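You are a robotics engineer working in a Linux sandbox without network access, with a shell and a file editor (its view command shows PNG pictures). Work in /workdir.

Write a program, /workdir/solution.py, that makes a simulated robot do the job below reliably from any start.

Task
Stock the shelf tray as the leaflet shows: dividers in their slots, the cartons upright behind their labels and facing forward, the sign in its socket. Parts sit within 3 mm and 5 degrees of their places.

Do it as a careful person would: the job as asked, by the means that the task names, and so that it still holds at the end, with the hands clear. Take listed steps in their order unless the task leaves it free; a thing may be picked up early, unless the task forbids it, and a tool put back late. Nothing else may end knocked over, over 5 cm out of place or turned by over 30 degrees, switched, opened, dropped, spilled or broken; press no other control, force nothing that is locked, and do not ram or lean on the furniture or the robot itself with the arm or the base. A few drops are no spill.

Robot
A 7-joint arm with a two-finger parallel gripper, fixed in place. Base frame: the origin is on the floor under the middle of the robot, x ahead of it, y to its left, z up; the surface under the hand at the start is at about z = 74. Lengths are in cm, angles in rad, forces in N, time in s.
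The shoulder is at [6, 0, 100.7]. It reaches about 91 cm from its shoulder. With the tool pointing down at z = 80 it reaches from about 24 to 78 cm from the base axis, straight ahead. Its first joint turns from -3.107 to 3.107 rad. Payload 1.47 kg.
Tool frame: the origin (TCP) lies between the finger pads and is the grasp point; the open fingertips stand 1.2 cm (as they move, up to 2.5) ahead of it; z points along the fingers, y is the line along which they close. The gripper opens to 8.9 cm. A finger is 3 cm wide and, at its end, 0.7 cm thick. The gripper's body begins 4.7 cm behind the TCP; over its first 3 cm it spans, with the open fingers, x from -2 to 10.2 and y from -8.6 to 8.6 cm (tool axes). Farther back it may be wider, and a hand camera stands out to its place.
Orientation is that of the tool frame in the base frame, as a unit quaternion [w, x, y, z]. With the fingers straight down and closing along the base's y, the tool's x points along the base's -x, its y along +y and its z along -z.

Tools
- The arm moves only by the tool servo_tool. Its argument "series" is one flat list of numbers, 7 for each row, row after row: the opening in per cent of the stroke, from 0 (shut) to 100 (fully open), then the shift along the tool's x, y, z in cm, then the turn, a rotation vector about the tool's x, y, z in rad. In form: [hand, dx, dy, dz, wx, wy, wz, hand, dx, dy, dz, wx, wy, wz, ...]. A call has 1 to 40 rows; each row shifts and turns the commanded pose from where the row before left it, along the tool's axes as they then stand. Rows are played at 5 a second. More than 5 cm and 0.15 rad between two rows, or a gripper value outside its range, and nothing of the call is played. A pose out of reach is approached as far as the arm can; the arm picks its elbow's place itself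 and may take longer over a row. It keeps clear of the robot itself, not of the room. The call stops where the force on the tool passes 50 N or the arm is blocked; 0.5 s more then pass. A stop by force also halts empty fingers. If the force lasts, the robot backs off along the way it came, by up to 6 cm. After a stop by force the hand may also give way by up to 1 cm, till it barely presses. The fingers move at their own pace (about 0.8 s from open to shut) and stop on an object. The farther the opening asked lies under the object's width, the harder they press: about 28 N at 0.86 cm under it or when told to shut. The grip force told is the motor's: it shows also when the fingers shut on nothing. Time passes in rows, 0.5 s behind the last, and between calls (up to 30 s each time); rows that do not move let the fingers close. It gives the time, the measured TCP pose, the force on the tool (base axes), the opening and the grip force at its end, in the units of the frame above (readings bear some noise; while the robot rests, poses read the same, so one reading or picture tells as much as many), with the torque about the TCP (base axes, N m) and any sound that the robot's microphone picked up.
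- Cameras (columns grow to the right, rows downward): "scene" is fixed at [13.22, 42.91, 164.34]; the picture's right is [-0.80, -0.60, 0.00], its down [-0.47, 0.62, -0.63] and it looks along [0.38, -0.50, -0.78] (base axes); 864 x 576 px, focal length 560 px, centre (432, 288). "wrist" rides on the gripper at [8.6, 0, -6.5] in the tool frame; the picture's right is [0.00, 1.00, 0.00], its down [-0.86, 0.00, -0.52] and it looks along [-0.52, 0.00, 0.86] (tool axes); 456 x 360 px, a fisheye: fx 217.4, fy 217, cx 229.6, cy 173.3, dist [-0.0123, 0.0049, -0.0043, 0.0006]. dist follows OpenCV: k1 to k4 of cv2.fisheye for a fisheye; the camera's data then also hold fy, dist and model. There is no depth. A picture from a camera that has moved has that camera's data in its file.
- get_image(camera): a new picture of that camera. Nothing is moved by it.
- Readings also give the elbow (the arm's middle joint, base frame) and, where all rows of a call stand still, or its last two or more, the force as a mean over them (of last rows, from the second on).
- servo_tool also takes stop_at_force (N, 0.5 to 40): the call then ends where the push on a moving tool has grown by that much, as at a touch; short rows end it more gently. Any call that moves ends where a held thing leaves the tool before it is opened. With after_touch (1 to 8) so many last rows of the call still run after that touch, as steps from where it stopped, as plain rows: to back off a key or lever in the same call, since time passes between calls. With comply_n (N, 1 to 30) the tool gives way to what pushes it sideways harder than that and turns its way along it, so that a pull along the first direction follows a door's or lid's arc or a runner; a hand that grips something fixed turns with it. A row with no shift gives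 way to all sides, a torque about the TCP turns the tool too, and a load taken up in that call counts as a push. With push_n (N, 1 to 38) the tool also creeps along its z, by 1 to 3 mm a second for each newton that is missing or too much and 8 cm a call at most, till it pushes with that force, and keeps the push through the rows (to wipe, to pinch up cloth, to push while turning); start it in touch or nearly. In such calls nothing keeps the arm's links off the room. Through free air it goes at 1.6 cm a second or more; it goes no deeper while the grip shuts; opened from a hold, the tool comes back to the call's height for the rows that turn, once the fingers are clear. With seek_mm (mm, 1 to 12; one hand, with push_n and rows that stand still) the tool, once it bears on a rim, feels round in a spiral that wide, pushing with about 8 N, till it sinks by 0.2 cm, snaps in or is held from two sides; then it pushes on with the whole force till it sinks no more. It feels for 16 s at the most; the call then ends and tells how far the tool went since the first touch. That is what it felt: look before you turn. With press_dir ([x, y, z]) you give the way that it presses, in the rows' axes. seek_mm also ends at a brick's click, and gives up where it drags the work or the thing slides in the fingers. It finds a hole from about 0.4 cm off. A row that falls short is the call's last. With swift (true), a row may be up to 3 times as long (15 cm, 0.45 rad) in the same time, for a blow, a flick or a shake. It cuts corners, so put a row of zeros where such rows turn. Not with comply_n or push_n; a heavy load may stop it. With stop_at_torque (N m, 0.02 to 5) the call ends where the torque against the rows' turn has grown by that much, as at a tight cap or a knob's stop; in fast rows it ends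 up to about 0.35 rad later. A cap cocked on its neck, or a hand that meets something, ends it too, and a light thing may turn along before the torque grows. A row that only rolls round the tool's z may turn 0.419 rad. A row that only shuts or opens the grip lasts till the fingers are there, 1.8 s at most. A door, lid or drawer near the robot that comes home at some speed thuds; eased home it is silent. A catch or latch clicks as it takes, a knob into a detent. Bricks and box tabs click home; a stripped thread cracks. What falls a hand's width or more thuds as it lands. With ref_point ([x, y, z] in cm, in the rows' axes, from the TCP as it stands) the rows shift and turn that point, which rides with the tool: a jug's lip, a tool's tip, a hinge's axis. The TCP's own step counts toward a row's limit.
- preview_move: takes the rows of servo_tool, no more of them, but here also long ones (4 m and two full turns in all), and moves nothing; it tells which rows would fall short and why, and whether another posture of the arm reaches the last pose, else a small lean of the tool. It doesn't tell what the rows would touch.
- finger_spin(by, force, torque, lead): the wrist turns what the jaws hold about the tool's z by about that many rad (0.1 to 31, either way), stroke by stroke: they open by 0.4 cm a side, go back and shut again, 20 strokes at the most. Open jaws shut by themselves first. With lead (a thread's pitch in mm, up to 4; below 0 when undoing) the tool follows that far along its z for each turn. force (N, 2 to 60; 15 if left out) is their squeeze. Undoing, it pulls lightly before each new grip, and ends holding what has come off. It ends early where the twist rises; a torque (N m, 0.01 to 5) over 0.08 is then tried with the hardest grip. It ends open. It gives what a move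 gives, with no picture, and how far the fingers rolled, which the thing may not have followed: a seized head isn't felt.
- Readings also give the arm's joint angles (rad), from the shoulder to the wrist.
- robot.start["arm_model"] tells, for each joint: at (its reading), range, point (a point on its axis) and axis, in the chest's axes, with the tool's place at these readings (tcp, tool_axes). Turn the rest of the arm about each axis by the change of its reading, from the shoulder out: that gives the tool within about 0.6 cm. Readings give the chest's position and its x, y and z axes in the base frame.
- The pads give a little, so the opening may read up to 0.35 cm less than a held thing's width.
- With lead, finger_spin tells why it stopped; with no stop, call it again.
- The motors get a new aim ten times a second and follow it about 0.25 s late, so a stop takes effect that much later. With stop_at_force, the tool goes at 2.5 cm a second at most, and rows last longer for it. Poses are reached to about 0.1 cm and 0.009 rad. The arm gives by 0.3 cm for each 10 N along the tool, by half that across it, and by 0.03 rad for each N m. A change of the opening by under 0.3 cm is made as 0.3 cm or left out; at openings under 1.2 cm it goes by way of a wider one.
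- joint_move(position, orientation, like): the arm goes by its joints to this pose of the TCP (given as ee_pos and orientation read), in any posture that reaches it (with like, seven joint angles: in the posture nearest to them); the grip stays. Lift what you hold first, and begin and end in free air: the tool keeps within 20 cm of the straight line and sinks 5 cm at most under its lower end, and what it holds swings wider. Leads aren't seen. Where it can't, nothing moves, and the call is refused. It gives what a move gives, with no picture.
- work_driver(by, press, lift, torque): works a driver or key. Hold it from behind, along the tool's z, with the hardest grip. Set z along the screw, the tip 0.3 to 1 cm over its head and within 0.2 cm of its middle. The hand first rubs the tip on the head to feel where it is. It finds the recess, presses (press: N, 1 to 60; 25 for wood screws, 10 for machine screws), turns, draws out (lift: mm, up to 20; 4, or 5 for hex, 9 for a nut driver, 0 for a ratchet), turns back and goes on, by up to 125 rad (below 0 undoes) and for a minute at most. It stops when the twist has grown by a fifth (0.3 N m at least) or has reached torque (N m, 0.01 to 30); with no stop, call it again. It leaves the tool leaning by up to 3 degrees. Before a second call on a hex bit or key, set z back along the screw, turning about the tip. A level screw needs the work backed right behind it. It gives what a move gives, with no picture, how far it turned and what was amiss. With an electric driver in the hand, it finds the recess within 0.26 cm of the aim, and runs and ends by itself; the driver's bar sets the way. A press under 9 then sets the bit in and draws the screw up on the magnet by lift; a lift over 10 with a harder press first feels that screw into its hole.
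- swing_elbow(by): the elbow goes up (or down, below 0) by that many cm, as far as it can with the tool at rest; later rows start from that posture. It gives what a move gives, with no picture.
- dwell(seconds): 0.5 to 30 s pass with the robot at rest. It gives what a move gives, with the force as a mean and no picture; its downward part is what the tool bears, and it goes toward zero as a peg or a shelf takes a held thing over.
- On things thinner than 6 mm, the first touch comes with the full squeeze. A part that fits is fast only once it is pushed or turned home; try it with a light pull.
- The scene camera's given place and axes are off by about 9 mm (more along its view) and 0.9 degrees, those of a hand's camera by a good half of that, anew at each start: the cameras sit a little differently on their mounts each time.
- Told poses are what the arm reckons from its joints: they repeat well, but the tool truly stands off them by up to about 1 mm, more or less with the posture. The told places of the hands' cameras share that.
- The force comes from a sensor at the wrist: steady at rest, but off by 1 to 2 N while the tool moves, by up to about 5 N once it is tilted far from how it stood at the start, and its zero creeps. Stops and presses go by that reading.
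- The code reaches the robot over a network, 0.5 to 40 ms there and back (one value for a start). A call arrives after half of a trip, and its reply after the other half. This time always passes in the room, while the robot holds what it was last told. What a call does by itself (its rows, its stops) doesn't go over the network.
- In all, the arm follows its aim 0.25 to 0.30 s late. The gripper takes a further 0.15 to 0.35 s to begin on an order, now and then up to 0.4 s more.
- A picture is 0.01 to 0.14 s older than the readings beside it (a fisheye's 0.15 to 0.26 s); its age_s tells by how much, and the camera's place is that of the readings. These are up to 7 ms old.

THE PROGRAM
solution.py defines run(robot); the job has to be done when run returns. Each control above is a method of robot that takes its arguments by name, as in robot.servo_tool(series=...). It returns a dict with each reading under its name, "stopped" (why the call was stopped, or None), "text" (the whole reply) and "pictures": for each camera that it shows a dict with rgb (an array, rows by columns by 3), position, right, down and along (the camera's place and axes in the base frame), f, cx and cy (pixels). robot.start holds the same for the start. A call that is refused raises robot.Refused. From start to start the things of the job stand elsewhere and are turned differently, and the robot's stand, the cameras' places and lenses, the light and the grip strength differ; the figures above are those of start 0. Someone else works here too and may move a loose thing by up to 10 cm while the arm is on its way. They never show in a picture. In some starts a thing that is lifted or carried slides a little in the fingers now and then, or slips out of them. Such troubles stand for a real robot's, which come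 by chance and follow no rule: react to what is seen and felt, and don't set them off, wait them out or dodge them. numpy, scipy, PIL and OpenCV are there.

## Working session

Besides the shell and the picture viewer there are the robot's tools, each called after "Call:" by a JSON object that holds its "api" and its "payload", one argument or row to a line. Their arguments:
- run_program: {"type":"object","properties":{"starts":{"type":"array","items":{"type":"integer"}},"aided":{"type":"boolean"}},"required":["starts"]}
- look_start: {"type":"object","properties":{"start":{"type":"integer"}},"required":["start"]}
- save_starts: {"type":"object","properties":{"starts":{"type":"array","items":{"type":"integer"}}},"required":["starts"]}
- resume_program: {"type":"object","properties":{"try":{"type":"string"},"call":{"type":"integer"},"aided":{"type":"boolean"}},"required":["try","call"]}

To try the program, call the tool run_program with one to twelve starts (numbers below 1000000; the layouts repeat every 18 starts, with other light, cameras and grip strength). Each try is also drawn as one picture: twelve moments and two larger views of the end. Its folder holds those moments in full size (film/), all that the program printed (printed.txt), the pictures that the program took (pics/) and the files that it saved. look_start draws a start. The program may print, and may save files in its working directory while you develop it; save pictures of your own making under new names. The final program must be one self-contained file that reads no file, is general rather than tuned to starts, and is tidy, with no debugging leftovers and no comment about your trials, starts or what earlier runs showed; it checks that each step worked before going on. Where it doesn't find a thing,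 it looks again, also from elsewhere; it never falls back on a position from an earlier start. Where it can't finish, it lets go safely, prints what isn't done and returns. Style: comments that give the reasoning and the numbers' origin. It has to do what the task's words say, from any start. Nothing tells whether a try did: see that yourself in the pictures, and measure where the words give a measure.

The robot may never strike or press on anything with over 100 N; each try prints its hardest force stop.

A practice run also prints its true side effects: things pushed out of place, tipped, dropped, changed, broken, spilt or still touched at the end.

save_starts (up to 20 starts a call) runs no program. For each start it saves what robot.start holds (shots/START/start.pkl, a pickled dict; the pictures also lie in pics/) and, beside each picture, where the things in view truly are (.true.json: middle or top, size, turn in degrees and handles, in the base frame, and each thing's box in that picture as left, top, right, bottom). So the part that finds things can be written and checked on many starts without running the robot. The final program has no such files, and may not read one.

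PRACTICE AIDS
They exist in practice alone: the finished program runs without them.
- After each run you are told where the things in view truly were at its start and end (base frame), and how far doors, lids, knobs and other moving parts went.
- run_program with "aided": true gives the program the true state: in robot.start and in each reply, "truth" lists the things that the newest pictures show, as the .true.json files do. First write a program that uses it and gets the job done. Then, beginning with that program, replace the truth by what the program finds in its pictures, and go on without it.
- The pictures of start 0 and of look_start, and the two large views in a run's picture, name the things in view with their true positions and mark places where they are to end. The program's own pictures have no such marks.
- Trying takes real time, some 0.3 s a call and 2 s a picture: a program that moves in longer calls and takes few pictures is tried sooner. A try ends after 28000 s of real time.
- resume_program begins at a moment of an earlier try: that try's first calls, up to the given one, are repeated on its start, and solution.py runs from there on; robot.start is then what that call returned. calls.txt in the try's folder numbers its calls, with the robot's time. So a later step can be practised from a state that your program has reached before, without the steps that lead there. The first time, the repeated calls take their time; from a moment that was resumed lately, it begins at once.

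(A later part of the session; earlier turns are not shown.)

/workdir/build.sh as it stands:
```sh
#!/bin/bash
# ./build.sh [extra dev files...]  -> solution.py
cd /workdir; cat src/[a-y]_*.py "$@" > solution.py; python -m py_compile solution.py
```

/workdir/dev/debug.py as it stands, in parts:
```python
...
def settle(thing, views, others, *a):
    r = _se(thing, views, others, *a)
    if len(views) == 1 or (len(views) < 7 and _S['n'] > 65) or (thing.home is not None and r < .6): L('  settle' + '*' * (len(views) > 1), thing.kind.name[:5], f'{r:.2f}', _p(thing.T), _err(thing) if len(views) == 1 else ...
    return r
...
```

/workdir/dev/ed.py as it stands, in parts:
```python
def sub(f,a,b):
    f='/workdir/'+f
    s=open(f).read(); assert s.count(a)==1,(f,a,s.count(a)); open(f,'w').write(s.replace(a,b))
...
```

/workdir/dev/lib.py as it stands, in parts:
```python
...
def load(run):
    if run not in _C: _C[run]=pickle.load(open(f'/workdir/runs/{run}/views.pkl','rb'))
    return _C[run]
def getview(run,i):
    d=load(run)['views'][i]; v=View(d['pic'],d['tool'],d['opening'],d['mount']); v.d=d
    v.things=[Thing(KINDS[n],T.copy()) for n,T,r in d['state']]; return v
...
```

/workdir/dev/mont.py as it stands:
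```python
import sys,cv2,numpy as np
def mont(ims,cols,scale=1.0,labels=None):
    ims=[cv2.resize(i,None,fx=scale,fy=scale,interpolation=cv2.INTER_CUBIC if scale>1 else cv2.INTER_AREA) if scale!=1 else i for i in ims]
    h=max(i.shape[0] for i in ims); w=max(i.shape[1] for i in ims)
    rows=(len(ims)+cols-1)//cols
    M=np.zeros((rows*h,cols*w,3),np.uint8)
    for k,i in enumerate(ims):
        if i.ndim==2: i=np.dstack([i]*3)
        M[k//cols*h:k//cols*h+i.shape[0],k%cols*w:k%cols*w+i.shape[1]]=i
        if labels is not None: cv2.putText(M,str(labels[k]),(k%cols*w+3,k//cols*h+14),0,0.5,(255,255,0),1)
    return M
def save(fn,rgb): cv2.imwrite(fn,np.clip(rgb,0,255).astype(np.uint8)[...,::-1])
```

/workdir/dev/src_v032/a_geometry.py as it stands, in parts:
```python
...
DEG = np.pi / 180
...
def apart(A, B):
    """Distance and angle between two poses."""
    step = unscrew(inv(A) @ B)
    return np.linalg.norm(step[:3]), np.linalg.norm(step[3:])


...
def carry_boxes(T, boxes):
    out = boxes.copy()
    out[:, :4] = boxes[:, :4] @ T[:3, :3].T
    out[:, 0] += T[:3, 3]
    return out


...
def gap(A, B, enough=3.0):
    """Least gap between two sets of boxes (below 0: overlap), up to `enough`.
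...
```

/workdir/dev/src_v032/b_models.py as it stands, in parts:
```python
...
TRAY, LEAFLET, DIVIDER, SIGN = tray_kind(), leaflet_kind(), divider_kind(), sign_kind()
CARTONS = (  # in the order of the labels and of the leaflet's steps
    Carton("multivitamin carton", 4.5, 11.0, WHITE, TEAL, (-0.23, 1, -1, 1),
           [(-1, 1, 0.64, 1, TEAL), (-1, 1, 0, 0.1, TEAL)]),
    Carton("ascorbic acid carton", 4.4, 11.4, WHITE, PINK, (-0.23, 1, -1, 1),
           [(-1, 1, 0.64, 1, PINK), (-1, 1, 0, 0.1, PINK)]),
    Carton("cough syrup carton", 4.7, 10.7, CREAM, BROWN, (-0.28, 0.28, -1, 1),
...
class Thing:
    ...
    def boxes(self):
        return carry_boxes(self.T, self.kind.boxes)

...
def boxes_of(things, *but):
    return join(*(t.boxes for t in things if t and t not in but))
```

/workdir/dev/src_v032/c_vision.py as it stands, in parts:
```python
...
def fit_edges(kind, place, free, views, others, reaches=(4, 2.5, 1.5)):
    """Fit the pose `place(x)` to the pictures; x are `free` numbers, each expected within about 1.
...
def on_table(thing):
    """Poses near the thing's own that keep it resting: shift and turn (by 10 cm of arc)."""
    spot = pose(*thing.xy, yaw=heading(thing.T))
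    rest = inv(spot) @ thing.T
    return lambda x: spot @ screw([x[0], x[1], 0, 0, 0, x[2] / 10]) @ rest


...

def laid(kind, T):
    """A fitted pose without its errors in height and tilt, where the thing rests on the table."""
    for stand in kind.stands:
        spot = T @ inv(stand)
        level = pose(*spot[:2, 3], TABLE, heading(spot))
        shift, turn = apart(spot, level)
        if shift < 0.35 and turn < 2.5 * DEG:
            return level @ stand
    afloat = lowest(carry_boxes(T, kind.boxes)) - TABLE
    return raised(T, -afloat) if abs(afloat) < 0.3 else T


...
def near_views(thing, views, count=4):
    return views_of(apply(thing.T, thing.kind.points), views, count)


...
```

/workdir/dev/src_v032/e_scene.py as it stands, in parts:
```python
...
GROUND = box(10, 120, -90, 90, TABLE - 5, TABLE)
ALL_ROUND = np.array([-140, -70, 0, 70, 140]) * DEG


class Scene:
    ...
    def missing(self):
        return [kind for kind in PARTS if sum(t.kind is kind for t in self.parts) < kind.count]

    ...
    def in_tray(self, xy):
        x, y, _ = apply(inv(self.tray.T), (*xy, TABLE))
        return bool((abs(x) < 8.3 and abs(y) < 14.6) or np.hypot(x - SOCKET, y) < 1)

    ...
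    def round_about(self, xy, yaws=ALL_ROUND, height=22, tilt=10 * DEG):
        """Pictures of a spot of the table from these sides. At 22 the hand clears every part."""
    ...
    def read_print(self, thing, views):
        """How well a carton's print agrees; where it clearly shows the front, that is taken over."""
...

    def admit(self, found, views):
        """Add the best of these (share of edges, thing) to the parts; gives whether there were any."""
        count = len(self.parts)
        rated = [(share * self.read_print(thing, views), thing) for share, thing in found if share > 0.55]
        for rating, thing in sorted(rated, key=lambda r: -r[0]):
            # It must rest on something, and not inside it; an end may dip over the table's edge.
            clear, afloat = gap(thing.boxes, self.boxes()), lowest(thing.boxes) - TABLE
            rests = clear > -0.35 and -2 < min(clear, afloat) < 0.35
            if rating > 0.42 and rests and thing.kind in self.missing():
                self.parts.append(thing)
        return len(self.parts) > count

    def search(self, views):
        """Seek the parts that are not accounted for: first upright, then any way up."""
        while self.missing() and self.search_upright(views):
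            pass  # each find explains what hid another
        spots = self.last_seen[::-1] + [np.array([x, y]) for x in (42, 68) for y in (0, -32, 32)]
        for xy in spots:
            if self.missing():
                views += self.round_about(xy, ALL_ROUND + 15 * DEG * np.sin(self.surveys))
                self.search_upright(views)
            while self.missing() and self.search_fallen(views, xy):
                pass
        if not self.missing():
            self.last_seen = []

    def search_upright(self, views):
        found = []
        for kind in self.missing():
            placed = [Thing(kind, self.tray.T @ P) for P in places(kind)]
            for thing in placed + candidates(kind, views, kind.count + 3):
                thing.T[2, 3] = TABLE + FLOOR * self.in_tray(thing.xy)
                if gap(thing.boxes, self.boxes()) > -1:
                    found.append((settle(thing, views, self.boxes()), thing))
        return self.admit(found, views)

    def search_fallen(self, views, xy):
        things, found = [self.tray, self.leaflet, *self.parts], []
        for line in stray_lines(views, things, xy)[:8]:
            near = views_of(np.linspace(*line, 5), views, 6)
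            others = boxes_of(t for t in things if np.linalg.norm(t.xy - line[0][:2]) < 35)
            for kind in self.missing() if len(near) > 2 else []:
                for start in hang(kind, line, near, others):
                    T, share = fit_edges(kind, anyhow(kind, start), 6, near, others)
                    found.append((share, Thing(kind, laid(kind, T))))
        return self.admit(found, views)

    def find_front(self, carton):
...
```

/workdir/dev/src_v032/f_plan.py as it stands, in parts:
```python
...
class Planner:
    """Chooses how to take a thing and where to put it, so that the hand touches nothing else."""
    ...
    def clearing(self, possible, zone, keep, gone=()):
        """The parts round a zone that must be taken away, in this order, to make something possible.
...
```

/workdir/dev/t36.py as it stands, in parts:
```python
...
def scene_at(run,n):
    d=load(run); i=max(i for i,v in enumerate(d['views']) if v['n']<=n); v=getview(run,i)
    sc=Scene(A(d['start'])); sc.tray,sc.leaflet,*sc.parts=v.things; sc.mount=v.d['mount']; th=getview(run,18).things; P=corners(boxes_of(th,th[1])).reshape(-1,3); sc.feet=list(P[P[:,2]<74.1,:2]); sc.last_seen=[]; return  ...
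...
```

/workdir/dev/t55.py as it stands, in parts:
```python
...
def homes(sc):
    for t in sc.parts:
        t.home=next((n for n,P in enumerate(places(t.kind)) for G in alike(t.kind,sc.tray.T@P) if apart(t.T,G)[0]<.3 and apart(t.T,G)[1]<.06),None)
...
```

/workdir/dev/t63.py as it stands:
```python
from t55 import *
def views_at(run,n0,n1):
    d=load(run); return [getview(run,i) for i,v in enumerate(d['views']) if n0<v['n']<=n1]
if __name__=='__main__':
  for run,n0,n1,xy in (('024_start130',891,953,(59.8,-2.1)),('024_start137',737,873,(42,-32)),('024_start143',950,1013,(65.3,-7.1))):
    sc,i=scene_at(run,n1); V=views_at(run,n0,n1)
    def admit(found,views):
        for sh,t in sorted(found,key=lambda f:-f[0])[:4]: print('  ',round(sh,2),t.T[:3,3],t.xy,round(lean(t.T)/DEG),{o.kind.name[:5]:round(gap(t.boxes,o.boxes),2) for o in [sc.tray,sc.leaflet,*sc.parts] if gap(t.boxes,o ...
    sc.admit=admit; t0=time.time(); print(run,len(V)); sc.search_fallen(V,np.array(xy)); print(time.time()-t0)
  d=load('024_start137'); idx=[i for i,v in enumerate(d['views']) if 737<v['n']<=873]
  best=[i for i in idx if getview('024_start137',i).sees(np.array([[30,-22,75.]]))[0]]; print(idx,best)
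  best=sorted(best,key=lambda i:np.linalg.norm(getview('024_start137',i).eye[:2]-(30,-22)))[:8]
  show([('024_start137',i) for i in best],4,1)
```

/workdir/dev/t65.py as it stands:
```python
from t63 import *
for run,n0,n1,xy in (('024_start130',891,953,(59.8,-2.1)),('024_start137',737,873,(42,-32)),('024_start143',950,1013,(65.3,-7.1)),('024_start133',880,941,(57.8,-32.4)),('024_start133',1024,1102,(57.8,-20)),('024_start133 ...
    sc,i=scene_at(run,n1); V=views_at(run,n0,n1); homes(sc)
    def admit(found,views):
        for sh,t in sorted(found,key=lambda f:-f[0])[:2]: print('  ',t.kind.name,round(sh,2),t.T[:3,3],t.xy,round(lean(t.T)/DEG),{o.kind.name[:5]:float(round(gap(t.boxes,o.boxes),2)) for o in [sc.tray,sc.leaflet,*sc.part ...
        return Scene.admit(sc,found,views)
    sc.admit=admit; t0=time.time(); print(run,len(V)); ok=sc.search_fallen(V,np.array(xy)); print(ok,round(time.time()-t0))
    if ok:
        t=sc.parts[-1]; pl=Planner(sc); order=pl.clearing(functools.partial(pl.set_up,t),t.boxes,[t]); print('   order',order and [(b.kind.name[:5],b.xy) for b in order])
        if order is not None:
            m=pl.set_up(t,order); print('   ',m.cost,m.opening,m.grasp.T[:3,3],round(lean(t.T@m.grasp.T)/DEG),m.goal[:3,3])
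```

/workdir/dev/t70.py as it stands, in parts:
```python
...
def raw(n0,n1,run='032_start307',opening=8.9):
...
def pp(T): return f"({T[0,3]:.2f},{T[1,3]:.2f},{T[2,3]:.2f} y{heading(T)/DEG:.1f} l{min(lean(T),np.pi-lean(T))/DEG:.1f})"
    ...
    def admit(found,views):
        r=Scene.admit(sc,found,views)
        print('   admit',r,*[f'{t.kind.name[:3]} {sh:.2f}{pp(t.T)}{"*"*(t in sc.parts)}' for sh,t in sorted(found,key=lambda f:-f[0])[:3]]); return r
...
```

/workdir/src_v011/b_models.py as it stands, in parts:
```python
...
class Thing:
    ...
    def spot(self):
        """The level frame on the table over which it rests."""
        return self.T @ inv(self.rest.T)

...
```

```bash
cd /workdir && cat > dev/t74.py <<'E'
from t70 import *
import re
# shares of all dividers that entered the scene, against the truth
for run in sorted(os.listdir('/workdir/runs')):
    if not ('017'<=run[:3]<='034') or not os.path.exists(f'/workdir/runs/{run}/views.pkl'): continue
    D=load(run)['views']; done=[]
    for i in range(1,len(D)):
        a,b=D[i-1],D[i]
        new=[T for n,T,h in b['state'] if n=='divider' and not any(m=='divider' and apart(T,U)[0]<1.5 for m,U,_ in a['state'])]
        if len([1 for s in b['state'] if s[0]=='divider'])>len([1 for s in a['state'] if s[0]=='divider']):
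            V=[getview(run,k) for k in range(max(0,i-20 if i>20 else 0),i)]; th=getview(run,i).things
            out=[]
            for T in new:
                t=next(x for x in th if np.allclose(x.T,T))
                _,sh=fit_edges(DIVIDER,on_table(t),3,near_views(t,V,4),boxes_of(th,t),(1.5,))
                tr=[q for d in D[max(0,i-20):i] for q in d['truth'] or [] if 'divider' in q['name']]
                real='?' if not tr else min(np.linalg.norm((T@DIVIDER.middle)[:3,3]-q['centre']) for q in tr[-40:])<1
                if sh<.8 or not t.upright: out.append(f'{sh:.2f}{pp(T)}{real}')
            if out: print(run,b['n'],*out)
    import lib; lib._C.clear()
E
cd dev && time python t74.py
```

```text
017_start110 50 0.40(41.64,27.41,74.00 y-0.2 l0.0)True 0.49(41.61,23.11,74.00 y9.2 l0.0)True 0.40(48.59,30.84,74.00 y1.5 l0.0)True 0.64(45.88,-17.00,74.00 y-3.9 l0.0)True 0.62(52.61,-22.11,74.00 y-5.5 l0.0)True
017_start110 183 0.92(55.00,2.19,75.93 y176.3 l9.9)True
017_start110 273 0.65(41.60,27.28,74.00 y-1.0 l0.0)True
017_start111 49 0.64(39.43,-11.62,74.00 y-7.3 l0.0)True 0.60(39.64,36.61,74.00 y-0.2 l0.0)True 0.68(41.35,31.25,74.00 y-11.7 l0.0)True 0.42(37.35,40.92,74.00 y0.5 l0.0)True 0.53(38.75,-15.89,74.00 y-0.0 l0.0)True
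017_start111 141 0.84(50.08,17.67,75.90 y-166.7 l10.3)True
017_start111 249 0.90(48.43,20.41,75.23 y123.0 l89.2)True
017_start112 50 0.49(40.25,19.92,74.00 y-4.4 l0.0)True 0.45(36.78,26.74,74.00 y-6.3 l0.0)True 0.58(35.79,-23.86,74.00 y-6.9 l0.0)True 0.59(39.22,-17.70,74.00 y-0.4 l0.0)True 0.43(37.76,31.40,74.00 y-5.0 l0.0)True
017_start112 124 0.24(48.99,10.47,74.60 y60.0 l0.0)True
017_start113 49 0.59(37.18,-23.83,74.00 y7.4 l0.0)True 0.39(40.90,-35.19,74.00 y7.3 l0.0)True 0.64(38.29,13.49,74.00 y5.0 l0.0)True 0.38(44.68,21.42,74.00 y-4.7 l0.0)True 0.21(39.82,27.93,74.00 y-7.3 l0.0)True
017_start113 141 0.84(50.17,-0.48,75.88 y164.6 l9.7)True
017_start113 215 0.82(48.07,-5.18,76.79 y-8.2 l88.2)True
017_start114 48 0.44(38.55,-29.96,74.00 y20.6 l0.0)True 0.46(39.78,34.30,74.00 y-30.5 l0.0)True 0.61(35.20,-18.07,74.00 y-2.2 l0.0)True 0.44(36.97,26.83,74.00 y0.3 l0.0)True 0.58(38.18,22.24,74.00 y1.5 l0.0)True
017_start114 198 0.83(38.51,-8.84,76.74 y-176.9 l89.5)True
017_start114 329 0.35(37.22,-24.64,74.00 y-0.3 l0.0)True
018_start200 50 0.53(41.54,23.11,74.00 y9.2 l0.0)? 0.40(41.58,27.42,74.00 y-0.1 l0.0)? 0.40(48.51,30.84,74.00 y1.4 l0.0)? 0.64(45.84,-17.01,74.00 y-3.9 l0.0)? 0.28(52.55,-22.09,74.00 y-5.6 l0.0)?
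018_start201 49 0.64(39.63,36.54,74.00 y-0.2 l0.0)? 0.52(39.44,-11.72,74.00 y-7.3 l0.0)? 0.57(41.34,31.17,74.00 y-11.7 l0.0)? 0.46(38.74,-16.00,74.00 y0.2 l0.0)? 0.45(37.33,40.81,74.00 y0.6 l0.0)?
018_start202 48 0.53(36.02,-23.79,74.00 y-6.8 l0.0)? 0.59(37.86,31.48,74.00 y-4.9 l0.0)? 0.58(40.36,19.99,74.00 y-4.3 l0.0)? 0.73(39.42,-17.62,74.00 y-0.2 l0.0)? 0.58(36.89,26.82,74.00 y-6.3 l0.0)?
018_start203 49 0.68(37.14,-23.75,74.00 y7.3 l0.0)? 0.60(38.26,13.56,74.00 y4.9 l0.0)? 0.40(40.84,-35.11,74.00 y7.3 l0.0)? 0.36(44.66,21.48,74.00 y-4.7 l0.0)? 0.18(39.80,27.97,74.00 y-7.2 l0.0)?
018_start204 49 0.55(39.75,34.31,74.00 y-30.5 l0.0)? 0.71(35.20,-18.04,74.00 y-2.2 l0.0)? 0.36(38.56,-29.95,74.00 y20.6 l0.0)? 0.54(36.98,26.85,74.00 y0.4 l0.0)? 0.62(38.17,22.26,74.00 y1.4 l0.0)?
018_start205 49 0.54(40.40,28.04,74.00 y2.4 l0.0)? 0.37(36.58,34.15,74.00 y14.0 l0.0)? 0.36(38.40,-17.48,74.00 y0.3 l0.0)? 0.60(37.10,-8.98,74.00 y-9.8 l0.0)? 0.42(36.40,41.84,74.00 y-14.3 l0.0)?
018_start206 49 0.42(36.14,35.48,74.00 y16.1 l0.0)? 0.50(39.10,-11.09,74.00 y-4.5 l0.0)? 0.59(43.94,29.03,74.00 y-3.1 l0.0)? 0.47(37.42,-15.38,74.00 y1.3 l0.0)? 0.54(37.60,43.98,74.00 y2.4 l0.0)?
018_start207 49 0.43(43.42,-21.18,74.00 y-1.2 l0.0)? 0.73(44.82,30.88,74.00 y-2.9 l0.0)? 0.69(41.09,-17.15,74.00 y6.9 l0.0)? 0.55(39.76,38.65,74.00 y23.3 l0.0)? 0.72(40.88,25.04,74.00 y-12.3 l0.0)?
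018_start208 49 0.57(35.17,28.93,74.00 y12.5 l0.0)? 0.45(36.73,-10.63,74.00 y-10.2 l0.0)? 0.54(39.67,-15.78,74.00 y2.7 l0.0)? 0.61(37.43,36.42,74.00 y4.8 l0.0)? 0.45(36.98,40.23,74.00 y-2.8 l0.0)?
018_start208 184 0.42(37.34,19.35,74.00 y76.9 l0.0)?
018_start209 49 0.44(43.18,-30.22,74.00 y-2.4 l0.0)? 0.66(41.52,-21.67,74.00 y-11.5 l0.0)? 0.53(42.91,32.54,74.00 y12.3 l0.0)? 0.45(43.14,26.79,74.00 y0.8 l0.0)? 0.62(41.90,20.23,74.00 y13.8 l0.0)?
019_start120 48 0.71(38.55,31.05,74.00 y-1.0 l0.0)True 0.74(38.54,35.64,74.00 y-0.1 l0.0)True 0.71(38.70,-21.69,74.00 y1.4 l0.0)True 0.71(37.84,25.46,74.00 y-10.8 l0.0)True
019_start120 187 0.54(39.53,-15.70,74.00 y-2.3 l0.0)True
019_start121 49 0.36(35.70,-25.95,74.00 y16.5 l0.0)True 0.36(36.97,31.95,74.00 y10.0 l0.0)True 0.69(42.30,-18.12,74.00 y-1.5 l0.0)True 0.39(36.36,25.43,74.00 y-4.7 l0.0)True
019_start121 197 0.94(49.51,2.65,76.02 y178.7 l10.3)True
019_start121 481 0.66(37.44,-26.03,74.61 y168.0 l88.8)True
019_start122 50 0.50(36.34,-28.78,74.00 y8.3 l0.0)True 0.55(36.93,12.64,74.00 y-3.6 l0.0)True 0.67(40.42,7.69,74.00 y1.4 l0.0)True 0.44(38.68,25.65,74.00 y-20.1 l0.0)True 0.48(36.51,-33.84,74.00 y-6.6 l0.0)True
019_start122 123 0.30(36.57,-28.27,74.00 y8.7 l0.0)True
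019_start122 261 0.84(49.42,-14.14,76.66 y17.2 l87.8)True
019_start122 335 0.85(49.66,-14.77,76.67 y16.1 l87.6)True
019_start123 50 0.68(35.88,-26.41,74.00 y-1.1 l0.0)True 0.42(38.14,30.15,74.00 y-6.8 l0.0)True 0.52(35.53,-33.17,74.00 y4.9 l0.0)True 0.67(36.61,13.92,74.00 y12.5 l0.0)True 0.47(40.87,21.69,74.00 y-3.1 l0.0)True
019_start123 139 0.85(48.89,-4.84,76.76 y-10.4 l87.9)True
019_start123 239 0.08(67.34,7.31,74.00 y56.5 l0.0)True
019_start124 48 0.55(38.07,-29.25,74.00 y10.3 l0.0)True 0.37(35.06,26.34,74.00 y9.5 l0.0)True 0.63(36.57,-23.25,74.00 y-4.6 l0.0)True 0.68(36.23,17.03,74.00 y-1.8 l0.0)True 0.47(37.72,21.37,74.00 y2.9 l0.0)True
019_start124 120 0.54(38.48,-28.11,74.00 y10.9 l0.0)True
019_start124 255 0.76(35.73,19.44,74.68 y163.4 l89.4)True 0.61(35.47,8.60,74.69 y-88.6 l89.4)True
019_start125 48 0.72(45.26,-25.20,74.00 y-14.0 l0.0)True 0.69(44.26,12.82,74.00 y-1.0 l0.0)True 0.39(42.34,26.34,74.00 y4.4 l0.0)True 0.60(40.78,20.74,74.00 y-12.3 l0.0)True 0.76(53.43,-31.23,74.00 y0.2 l0.0)True
019_start125 214 0.91(51.64,-11.15,76.30 y5.5 l12.3)True
019_start125 342 0.88(55.14,-17.63,75.91 y179.7 l9.4)True
019_start126 49 0.35(42.71,24.54,74.00 y6.7 l0.0)True 0.57(39.93,-32.70,74.00 y1.4 l0.0)True 0.55(40.41,10.57,74.00 y-10.5 l0.0)True 0.54(43.48,-36.07,74.00 y-1.1 l0.0)True 0.46(45.35,17.06,74.00 y-4.4 l0.0)True
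019_start126 124 0.29(56.06,2.79,74.60 y0.0 l0.0)True
019_start126 225 0.35(56.08,-16.37,74.60 y-0.0 l0.0)True
019_start127 49 0.70(36.87,-9.89,74.00 y-8.7 l0.0)True 0.40(38.53,36.03,74.00 y-1.2 l0.0)True 0.59(35.50,-17.59,74.00 y10.8 l0.0)True 0.46(35.61,31.83,74.00 y7.8 l0.0)True 0.35(37.16,43.40,74.00 y-11.4 l0.0)True
019_start127 134 0.76(37.95,44.01,74.75 y173.5 l88.7)True
019_start127 205 0.77(38.03,43.81,74.64 y176.4 l89.8)True
019_start127 279 0.86(37.95,43.46,74.63 y177.1 l89.8)True
020_start126 51 0.74(55.97,-9.97,74.60 y0.2 l0.0)True 0.71(56.08,-16.35,74.60 y-0.0 l0.0)True 0.72(56.08,2.77,74.60 y-0.2 l0.0)True 0.75(55.96,-3.59,74.60 y-0.1 l0.0)True
021_start126 51 0.66(56.08,-22.78,74.60 y-0.2 l0.0)True 0.50(56.08,-16.37,74.60 y-0.1 l0.0)True 0.62(55.97,-9.99,74.60 y0.1 l0.0)True 0.61(56.09,2.77,74.60 y-0.2 l0.0)True 0.56(55.96,-3.59,74.60 y-0.0 l0.0)True
022_start122 50 0.80(51.05,2.75,74.60 y-0.1 l0.0)True
022_start122 67 0.84(49.68,-14.76,76.71 y16.1 l87.0)True
023_start130 49 0.32(36.81,26.84,74.00 y-6.3 l0.0)True 0.52(35.86,-23.79,74.00 y-6.8 l0.0)True 0.57(40.29,19.99,74.00 y-4.3 l0.0)True 0.79(39.30,-17.62,74.00 y-0.3 l0.0)True 0.44(37.79,31.50,74.00 y-5.0 l0.0)True
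023_start130 124 0.20(50.85,6.34,74.60 y-0.0 l0.0)True
023_start130 219 0.76(37.99,31.49,74.00 y-5.2 l0.0)True
023_start130 316 0.92(39.37,-17.18,74.63 y-2.3 l89.5)True
023_start131 49 0.69(37.07,-23.79,74.00 y7.5 l0.0)True 0.53(44.51,21.45,74.00 y-4.7 l0.0)True 0.38(40.79,-35.12,74.00 y7.4 l0.0)True 0.41(39.63,27.93,74.00 y-7.1 l0.0)True
023_start131 214 0.73(48.74,-1.52,76.41 y6.2 l31.8)True
023_start131 346 0.79(48.25,7.97,76.13 y-0.2 l11.0)True
023_start132 48 0.72(35.21,-18.01,74.00 y-2.2 l0.0)True 0.26(36.97,26.84,74.00 y0.4 l0.0)True 0.56(38.59,-29.91,74.00 y20.7 l0.0)True 0.64(39.76,34.31,74.00 y-30.5 l0.0)True 0.50(38.17,22.25,74.00 y1.6 l0.0)True
023_start132 136 0.90(51.03,12.71,76.53 y-180.0 l15.7)True
023_start132 214 0.93(50.42,12.87,75.86 y-0.4 l9.4)True
023_start133 242 0.95(40.84,25.97,74.72 y170.8 l89.0)True
023_start134 49 0.34(36.30,35.48,74.00 y16.0 l0.0)True 0.37(37.48,-15.38,74.00 y1.2 l0.0)True 0.57(44.07,29.01,74.00 y-3.2 l0.0)True 0.45(39.16,-11.10,74.00 y-4.6 l0.0)True 0.25(37.73,43.97,74.00 y2.3 l0.0)True
023_start134 128 0.36(35.43,34.50,74.00 y12.4 l0.0)True
023_start134 238 0.90(49.88,13.10,76.01 y1.1 l10.3)True
023_start135 49 0.72(43.51,-21.06,74.00 y-1.1 l0.0)True 0.67(41.18,-17.02,74.00 y6.9 l0.0)True 0.50(39.75,38.81,74.00 y23.4 l0.0)True 0.36(44.81,31.07,74.00 y-2.8 l0.0)True 0.52(40.88,25.17,74.00 y-12.2 l0.0)True
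023_start135 142 0.94(49.13,25.83,74.32 y-73.0 l2.3)True
023_start135 213 0.69(39.06,24.95,75.65 y-73.8 l86.1)True 0.74(40.86,25.64,74.69 y164.7 l89.3)True
023_start136 49 0.63(35.22,29.06,74.00 y12.6 l0.0)True 0.73(36.88,-10.58,74.00 y-9.9 l0.0)True 0.60(39.82,-15.73,74.00 y2.9 l0.0)True 0.57(37.46,36.57,74.00 y5.0 l0.0)True 0.40(36.99,40.39,74.00 y-2.6 l0.0)True
023_start136 144 0.11(51.08,16.43,74.60 y0.0 l0.0)True
023_start136 218 0.83(49.09,7.27,76.63 y146.3 l84.8)True
023_start137 50 0.74(43.18,-30.13,74.00 y-2.4 l0.0)True 0.79(43.17,26.87,74.00 y0.7 l0.0)True 0.79(41.94,20.33,74.00 y13.8 l0.0)True 0.73(42.94,32.61,74.00 y12.2 l0.0)True
024_start130 49 0.38(36.81,26.83,74.00 y-6.2 l0.0)True 0.53(35.87,-23.80,74.00 y-6.8 l0.0)True 0.52(40.28,20.00,74.00 y-4.3 l0.0)True 0.44(37.77,31.50,74.00 y-4.9 l0.0)True
024_start130 124 0.17(50.85,6.36,74.60 y-0.2 l0.0)True
024_start133 225 0.82(36.55,43.92,74.65 y46.7 l90.0)True
024_start137 50 0.69(43.20,-30.13,74.00 y-2.4 l0.0)True 0.78(43.17,26.87,74.00 y0.7 l0.0)True 0.72(42.93,32.61,74.00 y12.2 l0.0)True 0.78(41.95,20.33,74.00 y13.8 l0.0)True
024_start140 49 0.65(36.42,-28.76,74.00 y8.3 l0.0)True 0.74(40.45,7.69,74.00 y1.4 l0.0)True 0.54(36.57,-33.83,74.00 y-6.6 l0.0)True 0.48(38.74,25.65,74.00 y-20.2 l0.0)True 0.53(36.97,12.65,74.00 y-3.6 l0.0)True
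024_start140 122 0.61(37.08,-32.56,74.00 y-6.1 l0.0)True
024_start140 198 0.91(37.18,14.51,74.62 y5.3 l89.8)True 0.91(40.69,6.25,74.68 y-176.6 l89.5)True 0.87(44.05,3.98,75.58 y90.5 l89.8)True
024_start141 50 0.73(35.86,-26.36,74.00 y-1.2 l0.0)True 0.55(35.52,-33.09,74.00 y4.9 l0.0)True 0.40(38.09,30.20,74.00 y-6.8 l0.0)True 0.61(40.81,21.74,74.00 y-3.2 l0.0)True 0.71(36.54,13.98,74.00 y12.5 l0.0)True
024_start141 120 0.70(35.90,-26.06,74.00 y-1.5 l0.0)True
024_start141 211 0.91(49.96,-2.61,75.92 y-5.7 l9.9)True
024_start142 49 0.44(38.00,-29.34,74.00 y10.3 l0.0)True 0.61(36.51,-23.34,74.00 y-4.6 l0.0)True 0.61(35.10,26.31,74.00 y9.5 l0.0)True 0.70(36.24,16.97,74.00 y-1.9 l0.0)True 0.74(37.75,21.30,74.00 y2.7 l0.0)True
024_start142 121 0.20(50.97,7.73,74.60 y-0.3 l0.0)True
024_start142 252 0.62(38.00,11.83,74.00 y-2.5 l0.0)True
024_start143 50 0.45(45.15,-25.34,74.00 y-14.2 l0.0)True 0.76(44.28,12.73,74.00 y-1.2 l0.0)True 0.34(42.40,26.30,74.00 y4.4 l0.0)True 0.43(40.82,20.68,74.00 y-12.5 l0.0)True 0.26(53.28,-31.39,74.00 y0.0 l0.0)True
024_start143 165 0.52(42.64,-15.29,74.00 y84.5 l0.0)True
024_start143 239 0.81(50.83,-9.99,77.19 y46.1 l80.2)True
024_start144 48 0.67(40.42,10.57,74.00 y-10.6 l0.0)True 0.52(39.91,-32.72,74.00 y1.3 l0.0)True 0.47(42.70,24.55,74.00 y6.6 l0.0)True 0.57(43.45,-36.10,74.00 y-1.1 l0.0)True 0.62(45.37,17.04,74.00 y-4.5 l0.0)True
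024_start144 217 0.69(38.51,-33.46,74.66 y0.0 l89.7)True
024_start144 360 0.65(83.65,14.42,76.15 y-175.0 l87.6)False
024_start144 836 0.57(84.31,14.16,75.58 y-178.2 l87.3)False
024_start144 1075 0.47(86.49,10.51,82.55 y-171.5 l55.2)False
024_start144 1376 0.66(94.03,12.37,82.71 y6.8 l46.4)False
033_start307 49 0.57(35.47,-17.47,74.00 y10.8 l0.0)True 0.71(36.85,-9.75,74.00 y-8.6 l0.0)True 0.53(35.52,31.92,74.00 y7.9 l0.0)True 0.36(37.05,43.53,74.00 y-11.4 l0.0)True 0.47(38.43,36.14,74.00 y-0.9 l0.0)True
034_start307 50 0.69(51.08,-2.65,74.60 y0.1 l0.0)True 0.69(51.04,10.08,74.60 y-0.1 l0.0)True 0.60(51.01,16.47,74.60 y-0.1 l0.0)True 0.68(50.92,3.69,74.60 y0.1 l0.0)True
034_start307 94 0.87(47.40,31.98,75.94 y-72.5 l84.7)True
034_start307 254 0.91(47.49,32.02,75.02 y-72.3 l88.6)True
real	0m27.097s
user	0m24.668s
sys	0m2.502s
```

```bash
cd /workdir && cat dev/ed.py && python - <<'E'
import sys; sys.path.insert(0,'dev')
from ed import *
sub(C,'''def laid(kind, T):
    """A fitted pose without its errors in height and tilt, where the thing rests on the table."""
''','''def laid(kind, T, others):
    """A fitted pose without its errors in height and tilt, where the thing rests on the table alone."""
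''')
sub(C,'''        if shift < 0.35 and turn < 2.5 * DEG:
''','''        if shift < 0.35 and turn < 2.5 * DEG and gap(carry_boxes(level @ stand, kind.boxes), others) > -0.2:
''')
sub(E,'''ALL_ROUND = np.array([-140, -70, 0, 70, 140]) * DEG
''','''ALL_ROUND = np.array([-140, -70, 0, 70, 140]) * DEG
SURE = 0.7  # share of edges; among the many lines of the tray and the leaflet, chance gives nearly that
''')
sub(E,'''    def admit(self, found, views):
        """Add the best of these (share of edges, thing) to the parts; gives whether there were any."""
        count = len(self.parts)
        rated = [(share * self.read_print(thing, views), thing) for share, thing in found if share > 0.55]
''','''    def admit(self, found, views, least=0.55):
        """Add the best of these (share of edges, thing) to the parts; gives whether there were any."""
        count = len(self.parts)
        rated = [(share * self.read_print(thing, views), thing) for share, thing in found if share > least]
''')
sub(E,'''        for xy in spots:
            if self.missing():
                views += self.round_about(xy, ALL_ROUND + 15 * DEG * np.sin(self.surveys))
                self.search_upright(views)
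            while self.missing() and self.search_fallen(views, xy):
                pass
        if not self.missing():
            self.last_seen = []
''','''        doubtful = []
        for xy in spots:
            if self.missing():
                views += self.round_about(xy, ALL_ROUND + 15 * DEG * np.sin(self.surveys))
                self.search_upright(views)
            while self.missing():
                found = self.fallen_fits(views, xy)
                if not self.admit(found, views, SURE):
                    doubtful += found
                    break
        if self.missing():  # a weak match counts only when no spot has a better one
            self.admit(doubtful, views)
        if not self.missing():
            self.last_seen = []
''')
sub(E,'''                if gap(thing.boxes, self.boxes()) > -1:
                    found.append((settle(thing, views, self.boxes()), thing))
        return self.admit(found, views)

    def search_fallen(self, views, xy):
''','''                share = settle(thing, views, self.boxes()) if gap(thing.boxes, self.boxes()) > -1 else 0
                # A divider has no print to tell it from an empty slot beside a full row.
                if share > SURE or not (kind is DIVIDER and self.in_tray(thing.xy)):
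                    found.append((share, thing))
        return self.admit(found, views)

    def fallen_fits(self, views, xy):
        """Missing parts fitted, any way up, to the unexplained edges round a spot."""
''')
sub(E,'''                    found.append((share, Thing(kind, laid(kind, T))))
        return self.admit(found, views)
''','''                    found.append((share, Thing(kind, laid(kind, T, others))))
        return found
''')
E
sed -i 's/after=lambda r, s, f, v: L(.  admit./after=lambda r, s, f, v, *a: L("  admit"/' dev/debug.py; grep -n "admit" dev/debug.py | cut -c1-120; ./build.sh && echo ok
cat > dev/t75.py <<'E'
from t70 import *
import multiprocessing as mp
def job(a):
    n0,n1=a
    sc,i=scene_at('034_start307',150); homes(sc); sc.parts=[t for t in sc.parts if (t.kind is not DIVIDER or t.home is not None) and not (t.kind is CARTONS[0] and abs(t.xy[0]-64.4)<1)]
    V=raw(n0,n1); rest=V[15:]; sc.last_seen=[np.array([44.6,31.1])]; sc.surveys=3
    def ra(*a,**k):
        out=rest[:4]; del rest[:4]; return out
    sc.round_about=ra; sc.search(V[:15]); t=sc.parts[-1]; homes(sc); pl=Planner(sc)
    return n0,len(V),len(rest),[k.name for k in sc.missing()],t.kind.name,pp(t.T),round(gap(t.boxes,sc.tray.boxes),2),pl.clearing(functools.partial(pl.set_up,t),t.boxes,[t])
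if __name__=='__main__':
    with mp.Pool(2) as P:
        for o in P.map(job,((283,410),(410,529),(529,642),(642,762),(762,881),(881,998))): print(o)
E
cd dev; time OMP_NUM_THREADS=1 python t75.py
```

```text
def sub(f,a,b):
    f='/workdir/'+f
    s=open(f).read(); assert s.count(a)==1,(f,a,s.count(a)); open(f,'w').write(s.replace(a,b))
def between(f,a,b,new):
    f='/workdir/'+f
    s=open(f).read(); i=s.index(a); j=s.index(b,i+1) if b else len(s); open(f,'w').write(s[:i]+new+s[j:])
A,B,C,D,E,F,G=['src/'+n+'.py' for n in 'a_geometry b_models c_vision d_arm e_scene f_plan g_job'.split()]
45:_wrap(Scene, 'admit', after=lambda r, s, f, v, *a: L("  admit", r, *[f'{t.kind.name[:3]} {sh:.2f}{_p(t.T)}{"*" * (t i
ok
(283, 39, 20, [], 'divider', '(47.44,32.01,74.96 y-72.9 l89.7)', np.float64(-0.04), [])
(410, 37, 18, [], 'divider', '(47.46,32.02,74.91 y-72.8 l89.3)', np.float64(-0.18), [])
(529, 35, 16, [], 'divider', '(47.44,32.04,74.87 y-72.8 l89.8)', np.float64(-0.18), [])
(642, 37, 18, [], 'divider', '(47.42,32.03,74.85 y-72.8 l89.6)', np.float64(-0.12), [])
(762, 37, 18, [], 'divider', '(47.45,32.03,74.88 y-72.7 l89.5)', np.float64(-0.19), [])
(881, 36, 17, [], 'divider', '(47.43,32.03,74.85 y-72.8 l89.6)', np.float64(-0.13), [])
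real	1m24.987s
user	2m40.490s
sys	0m3.458s
```

```bash
cd /workdir; cd dev && sed -i 's/ok=sc.search_fallen(V,np.array(xy))/ok=sc.admit(sc.fallen_fits(V,np.array(xy)),V)/' t65.py && time python t65.py | cut -c1-150 | grep -E "^024|^True|^False|order"; ls ../runs/032_start300/film; cat > ends.py <<'E'
import sys,glob,cv2
from mont import *
runs=sorted(glob.glob(f'/workdir/runs/{sys.argv[1]}_*')); ims=[]
for r in runs:
    f=sorted(glob.glob(r+'/film/*'))
    ims.append(cv2.imread(f[int(sys.argv[2]) if len(sys.argv)>2 else -1])[...,::-1])
print([i.shape for i in ims][:2])
save('/workdir/pics/a.png',mont(ims,3,1,[r[-8:] for r in runs]))
E
python ends.py 032
```

```text
024_start130 20
True 20
   order [('cough', array([55.86, -3.21]))]
024_start137 42
True 13
   order []
024_start143 20
True 43
   order []
024_start133 19
True 12
   order []
024_start133 24
True 13
   order []
024_start133 19
True 12
   order []
024_start144 41
False 5
00_0s.png
01_39s.png
02_104s.png
03_177s.png
04_264s.png
05_372s.png
06_464s.png
07_645s.png
08_890s.png
09_1100s.png
10_1293s.png
11_1494s.png
[(400, 640, 3), (400, 640, 3)]
real	3m12.582s
user	3m11.681s
sys	0m1.821s
```

View /workdir/runs/032_start303/film.png

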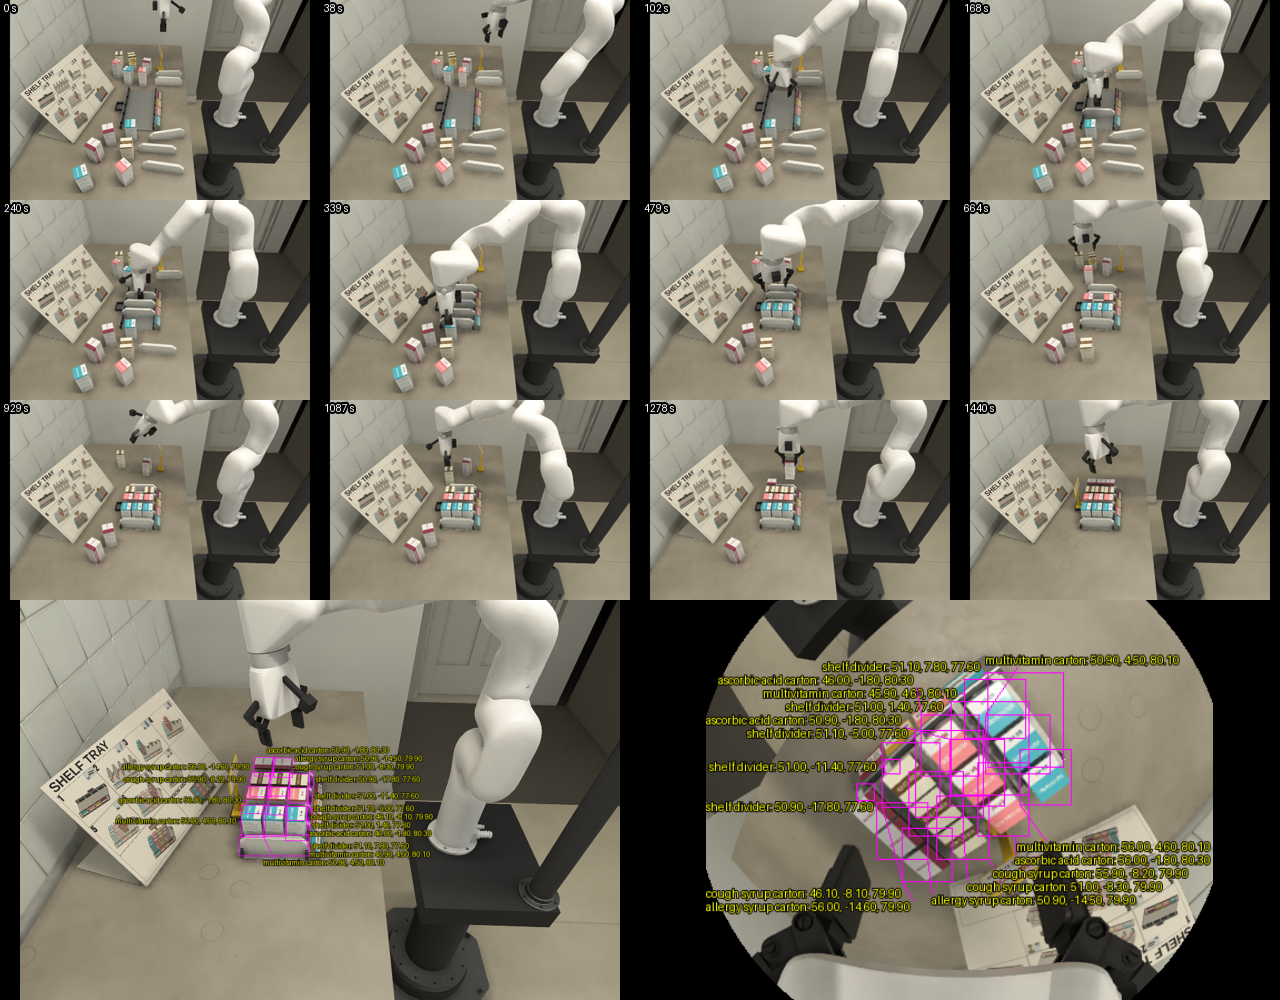

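```bash
cd /workdir && grep -n "SURE" src/e_scene.py && mkdir -p dev/src_v035 && cp src/*.py dev/src_v035/ && ./build.sh dev/debug.py && md5sum solution.py && cat sum.sh
```

```text
5:SURE = 0.7  # share of edges; among the many lines of the tray and the leaflet, chance gives nearly that
178:                if not self.admit(found, views, SURE):
194:                if share > SURE or not (kind is DIVIDER and self.in_tray(thing.xy)):
d272d2b6e27a67fdec8c6a60ab7ca4a8  solution.py
#!/bin/bash
for r in /workdir/runs/$1*; do echo "== $(basename $r) moves $(grep -c MOVE $r/log.txt) $(tail -1 $r/log.txt)"; grep -E -e 'TROUBLE|DROP|SOUND|EARLY|PRESS|NUDGE|UNWOUND|LOST|PARK|Error|left the' $r/log.txt | sed 's/ cpu=[0-9]*//' | cut -c1-200 | head -${2:-12}; done
```

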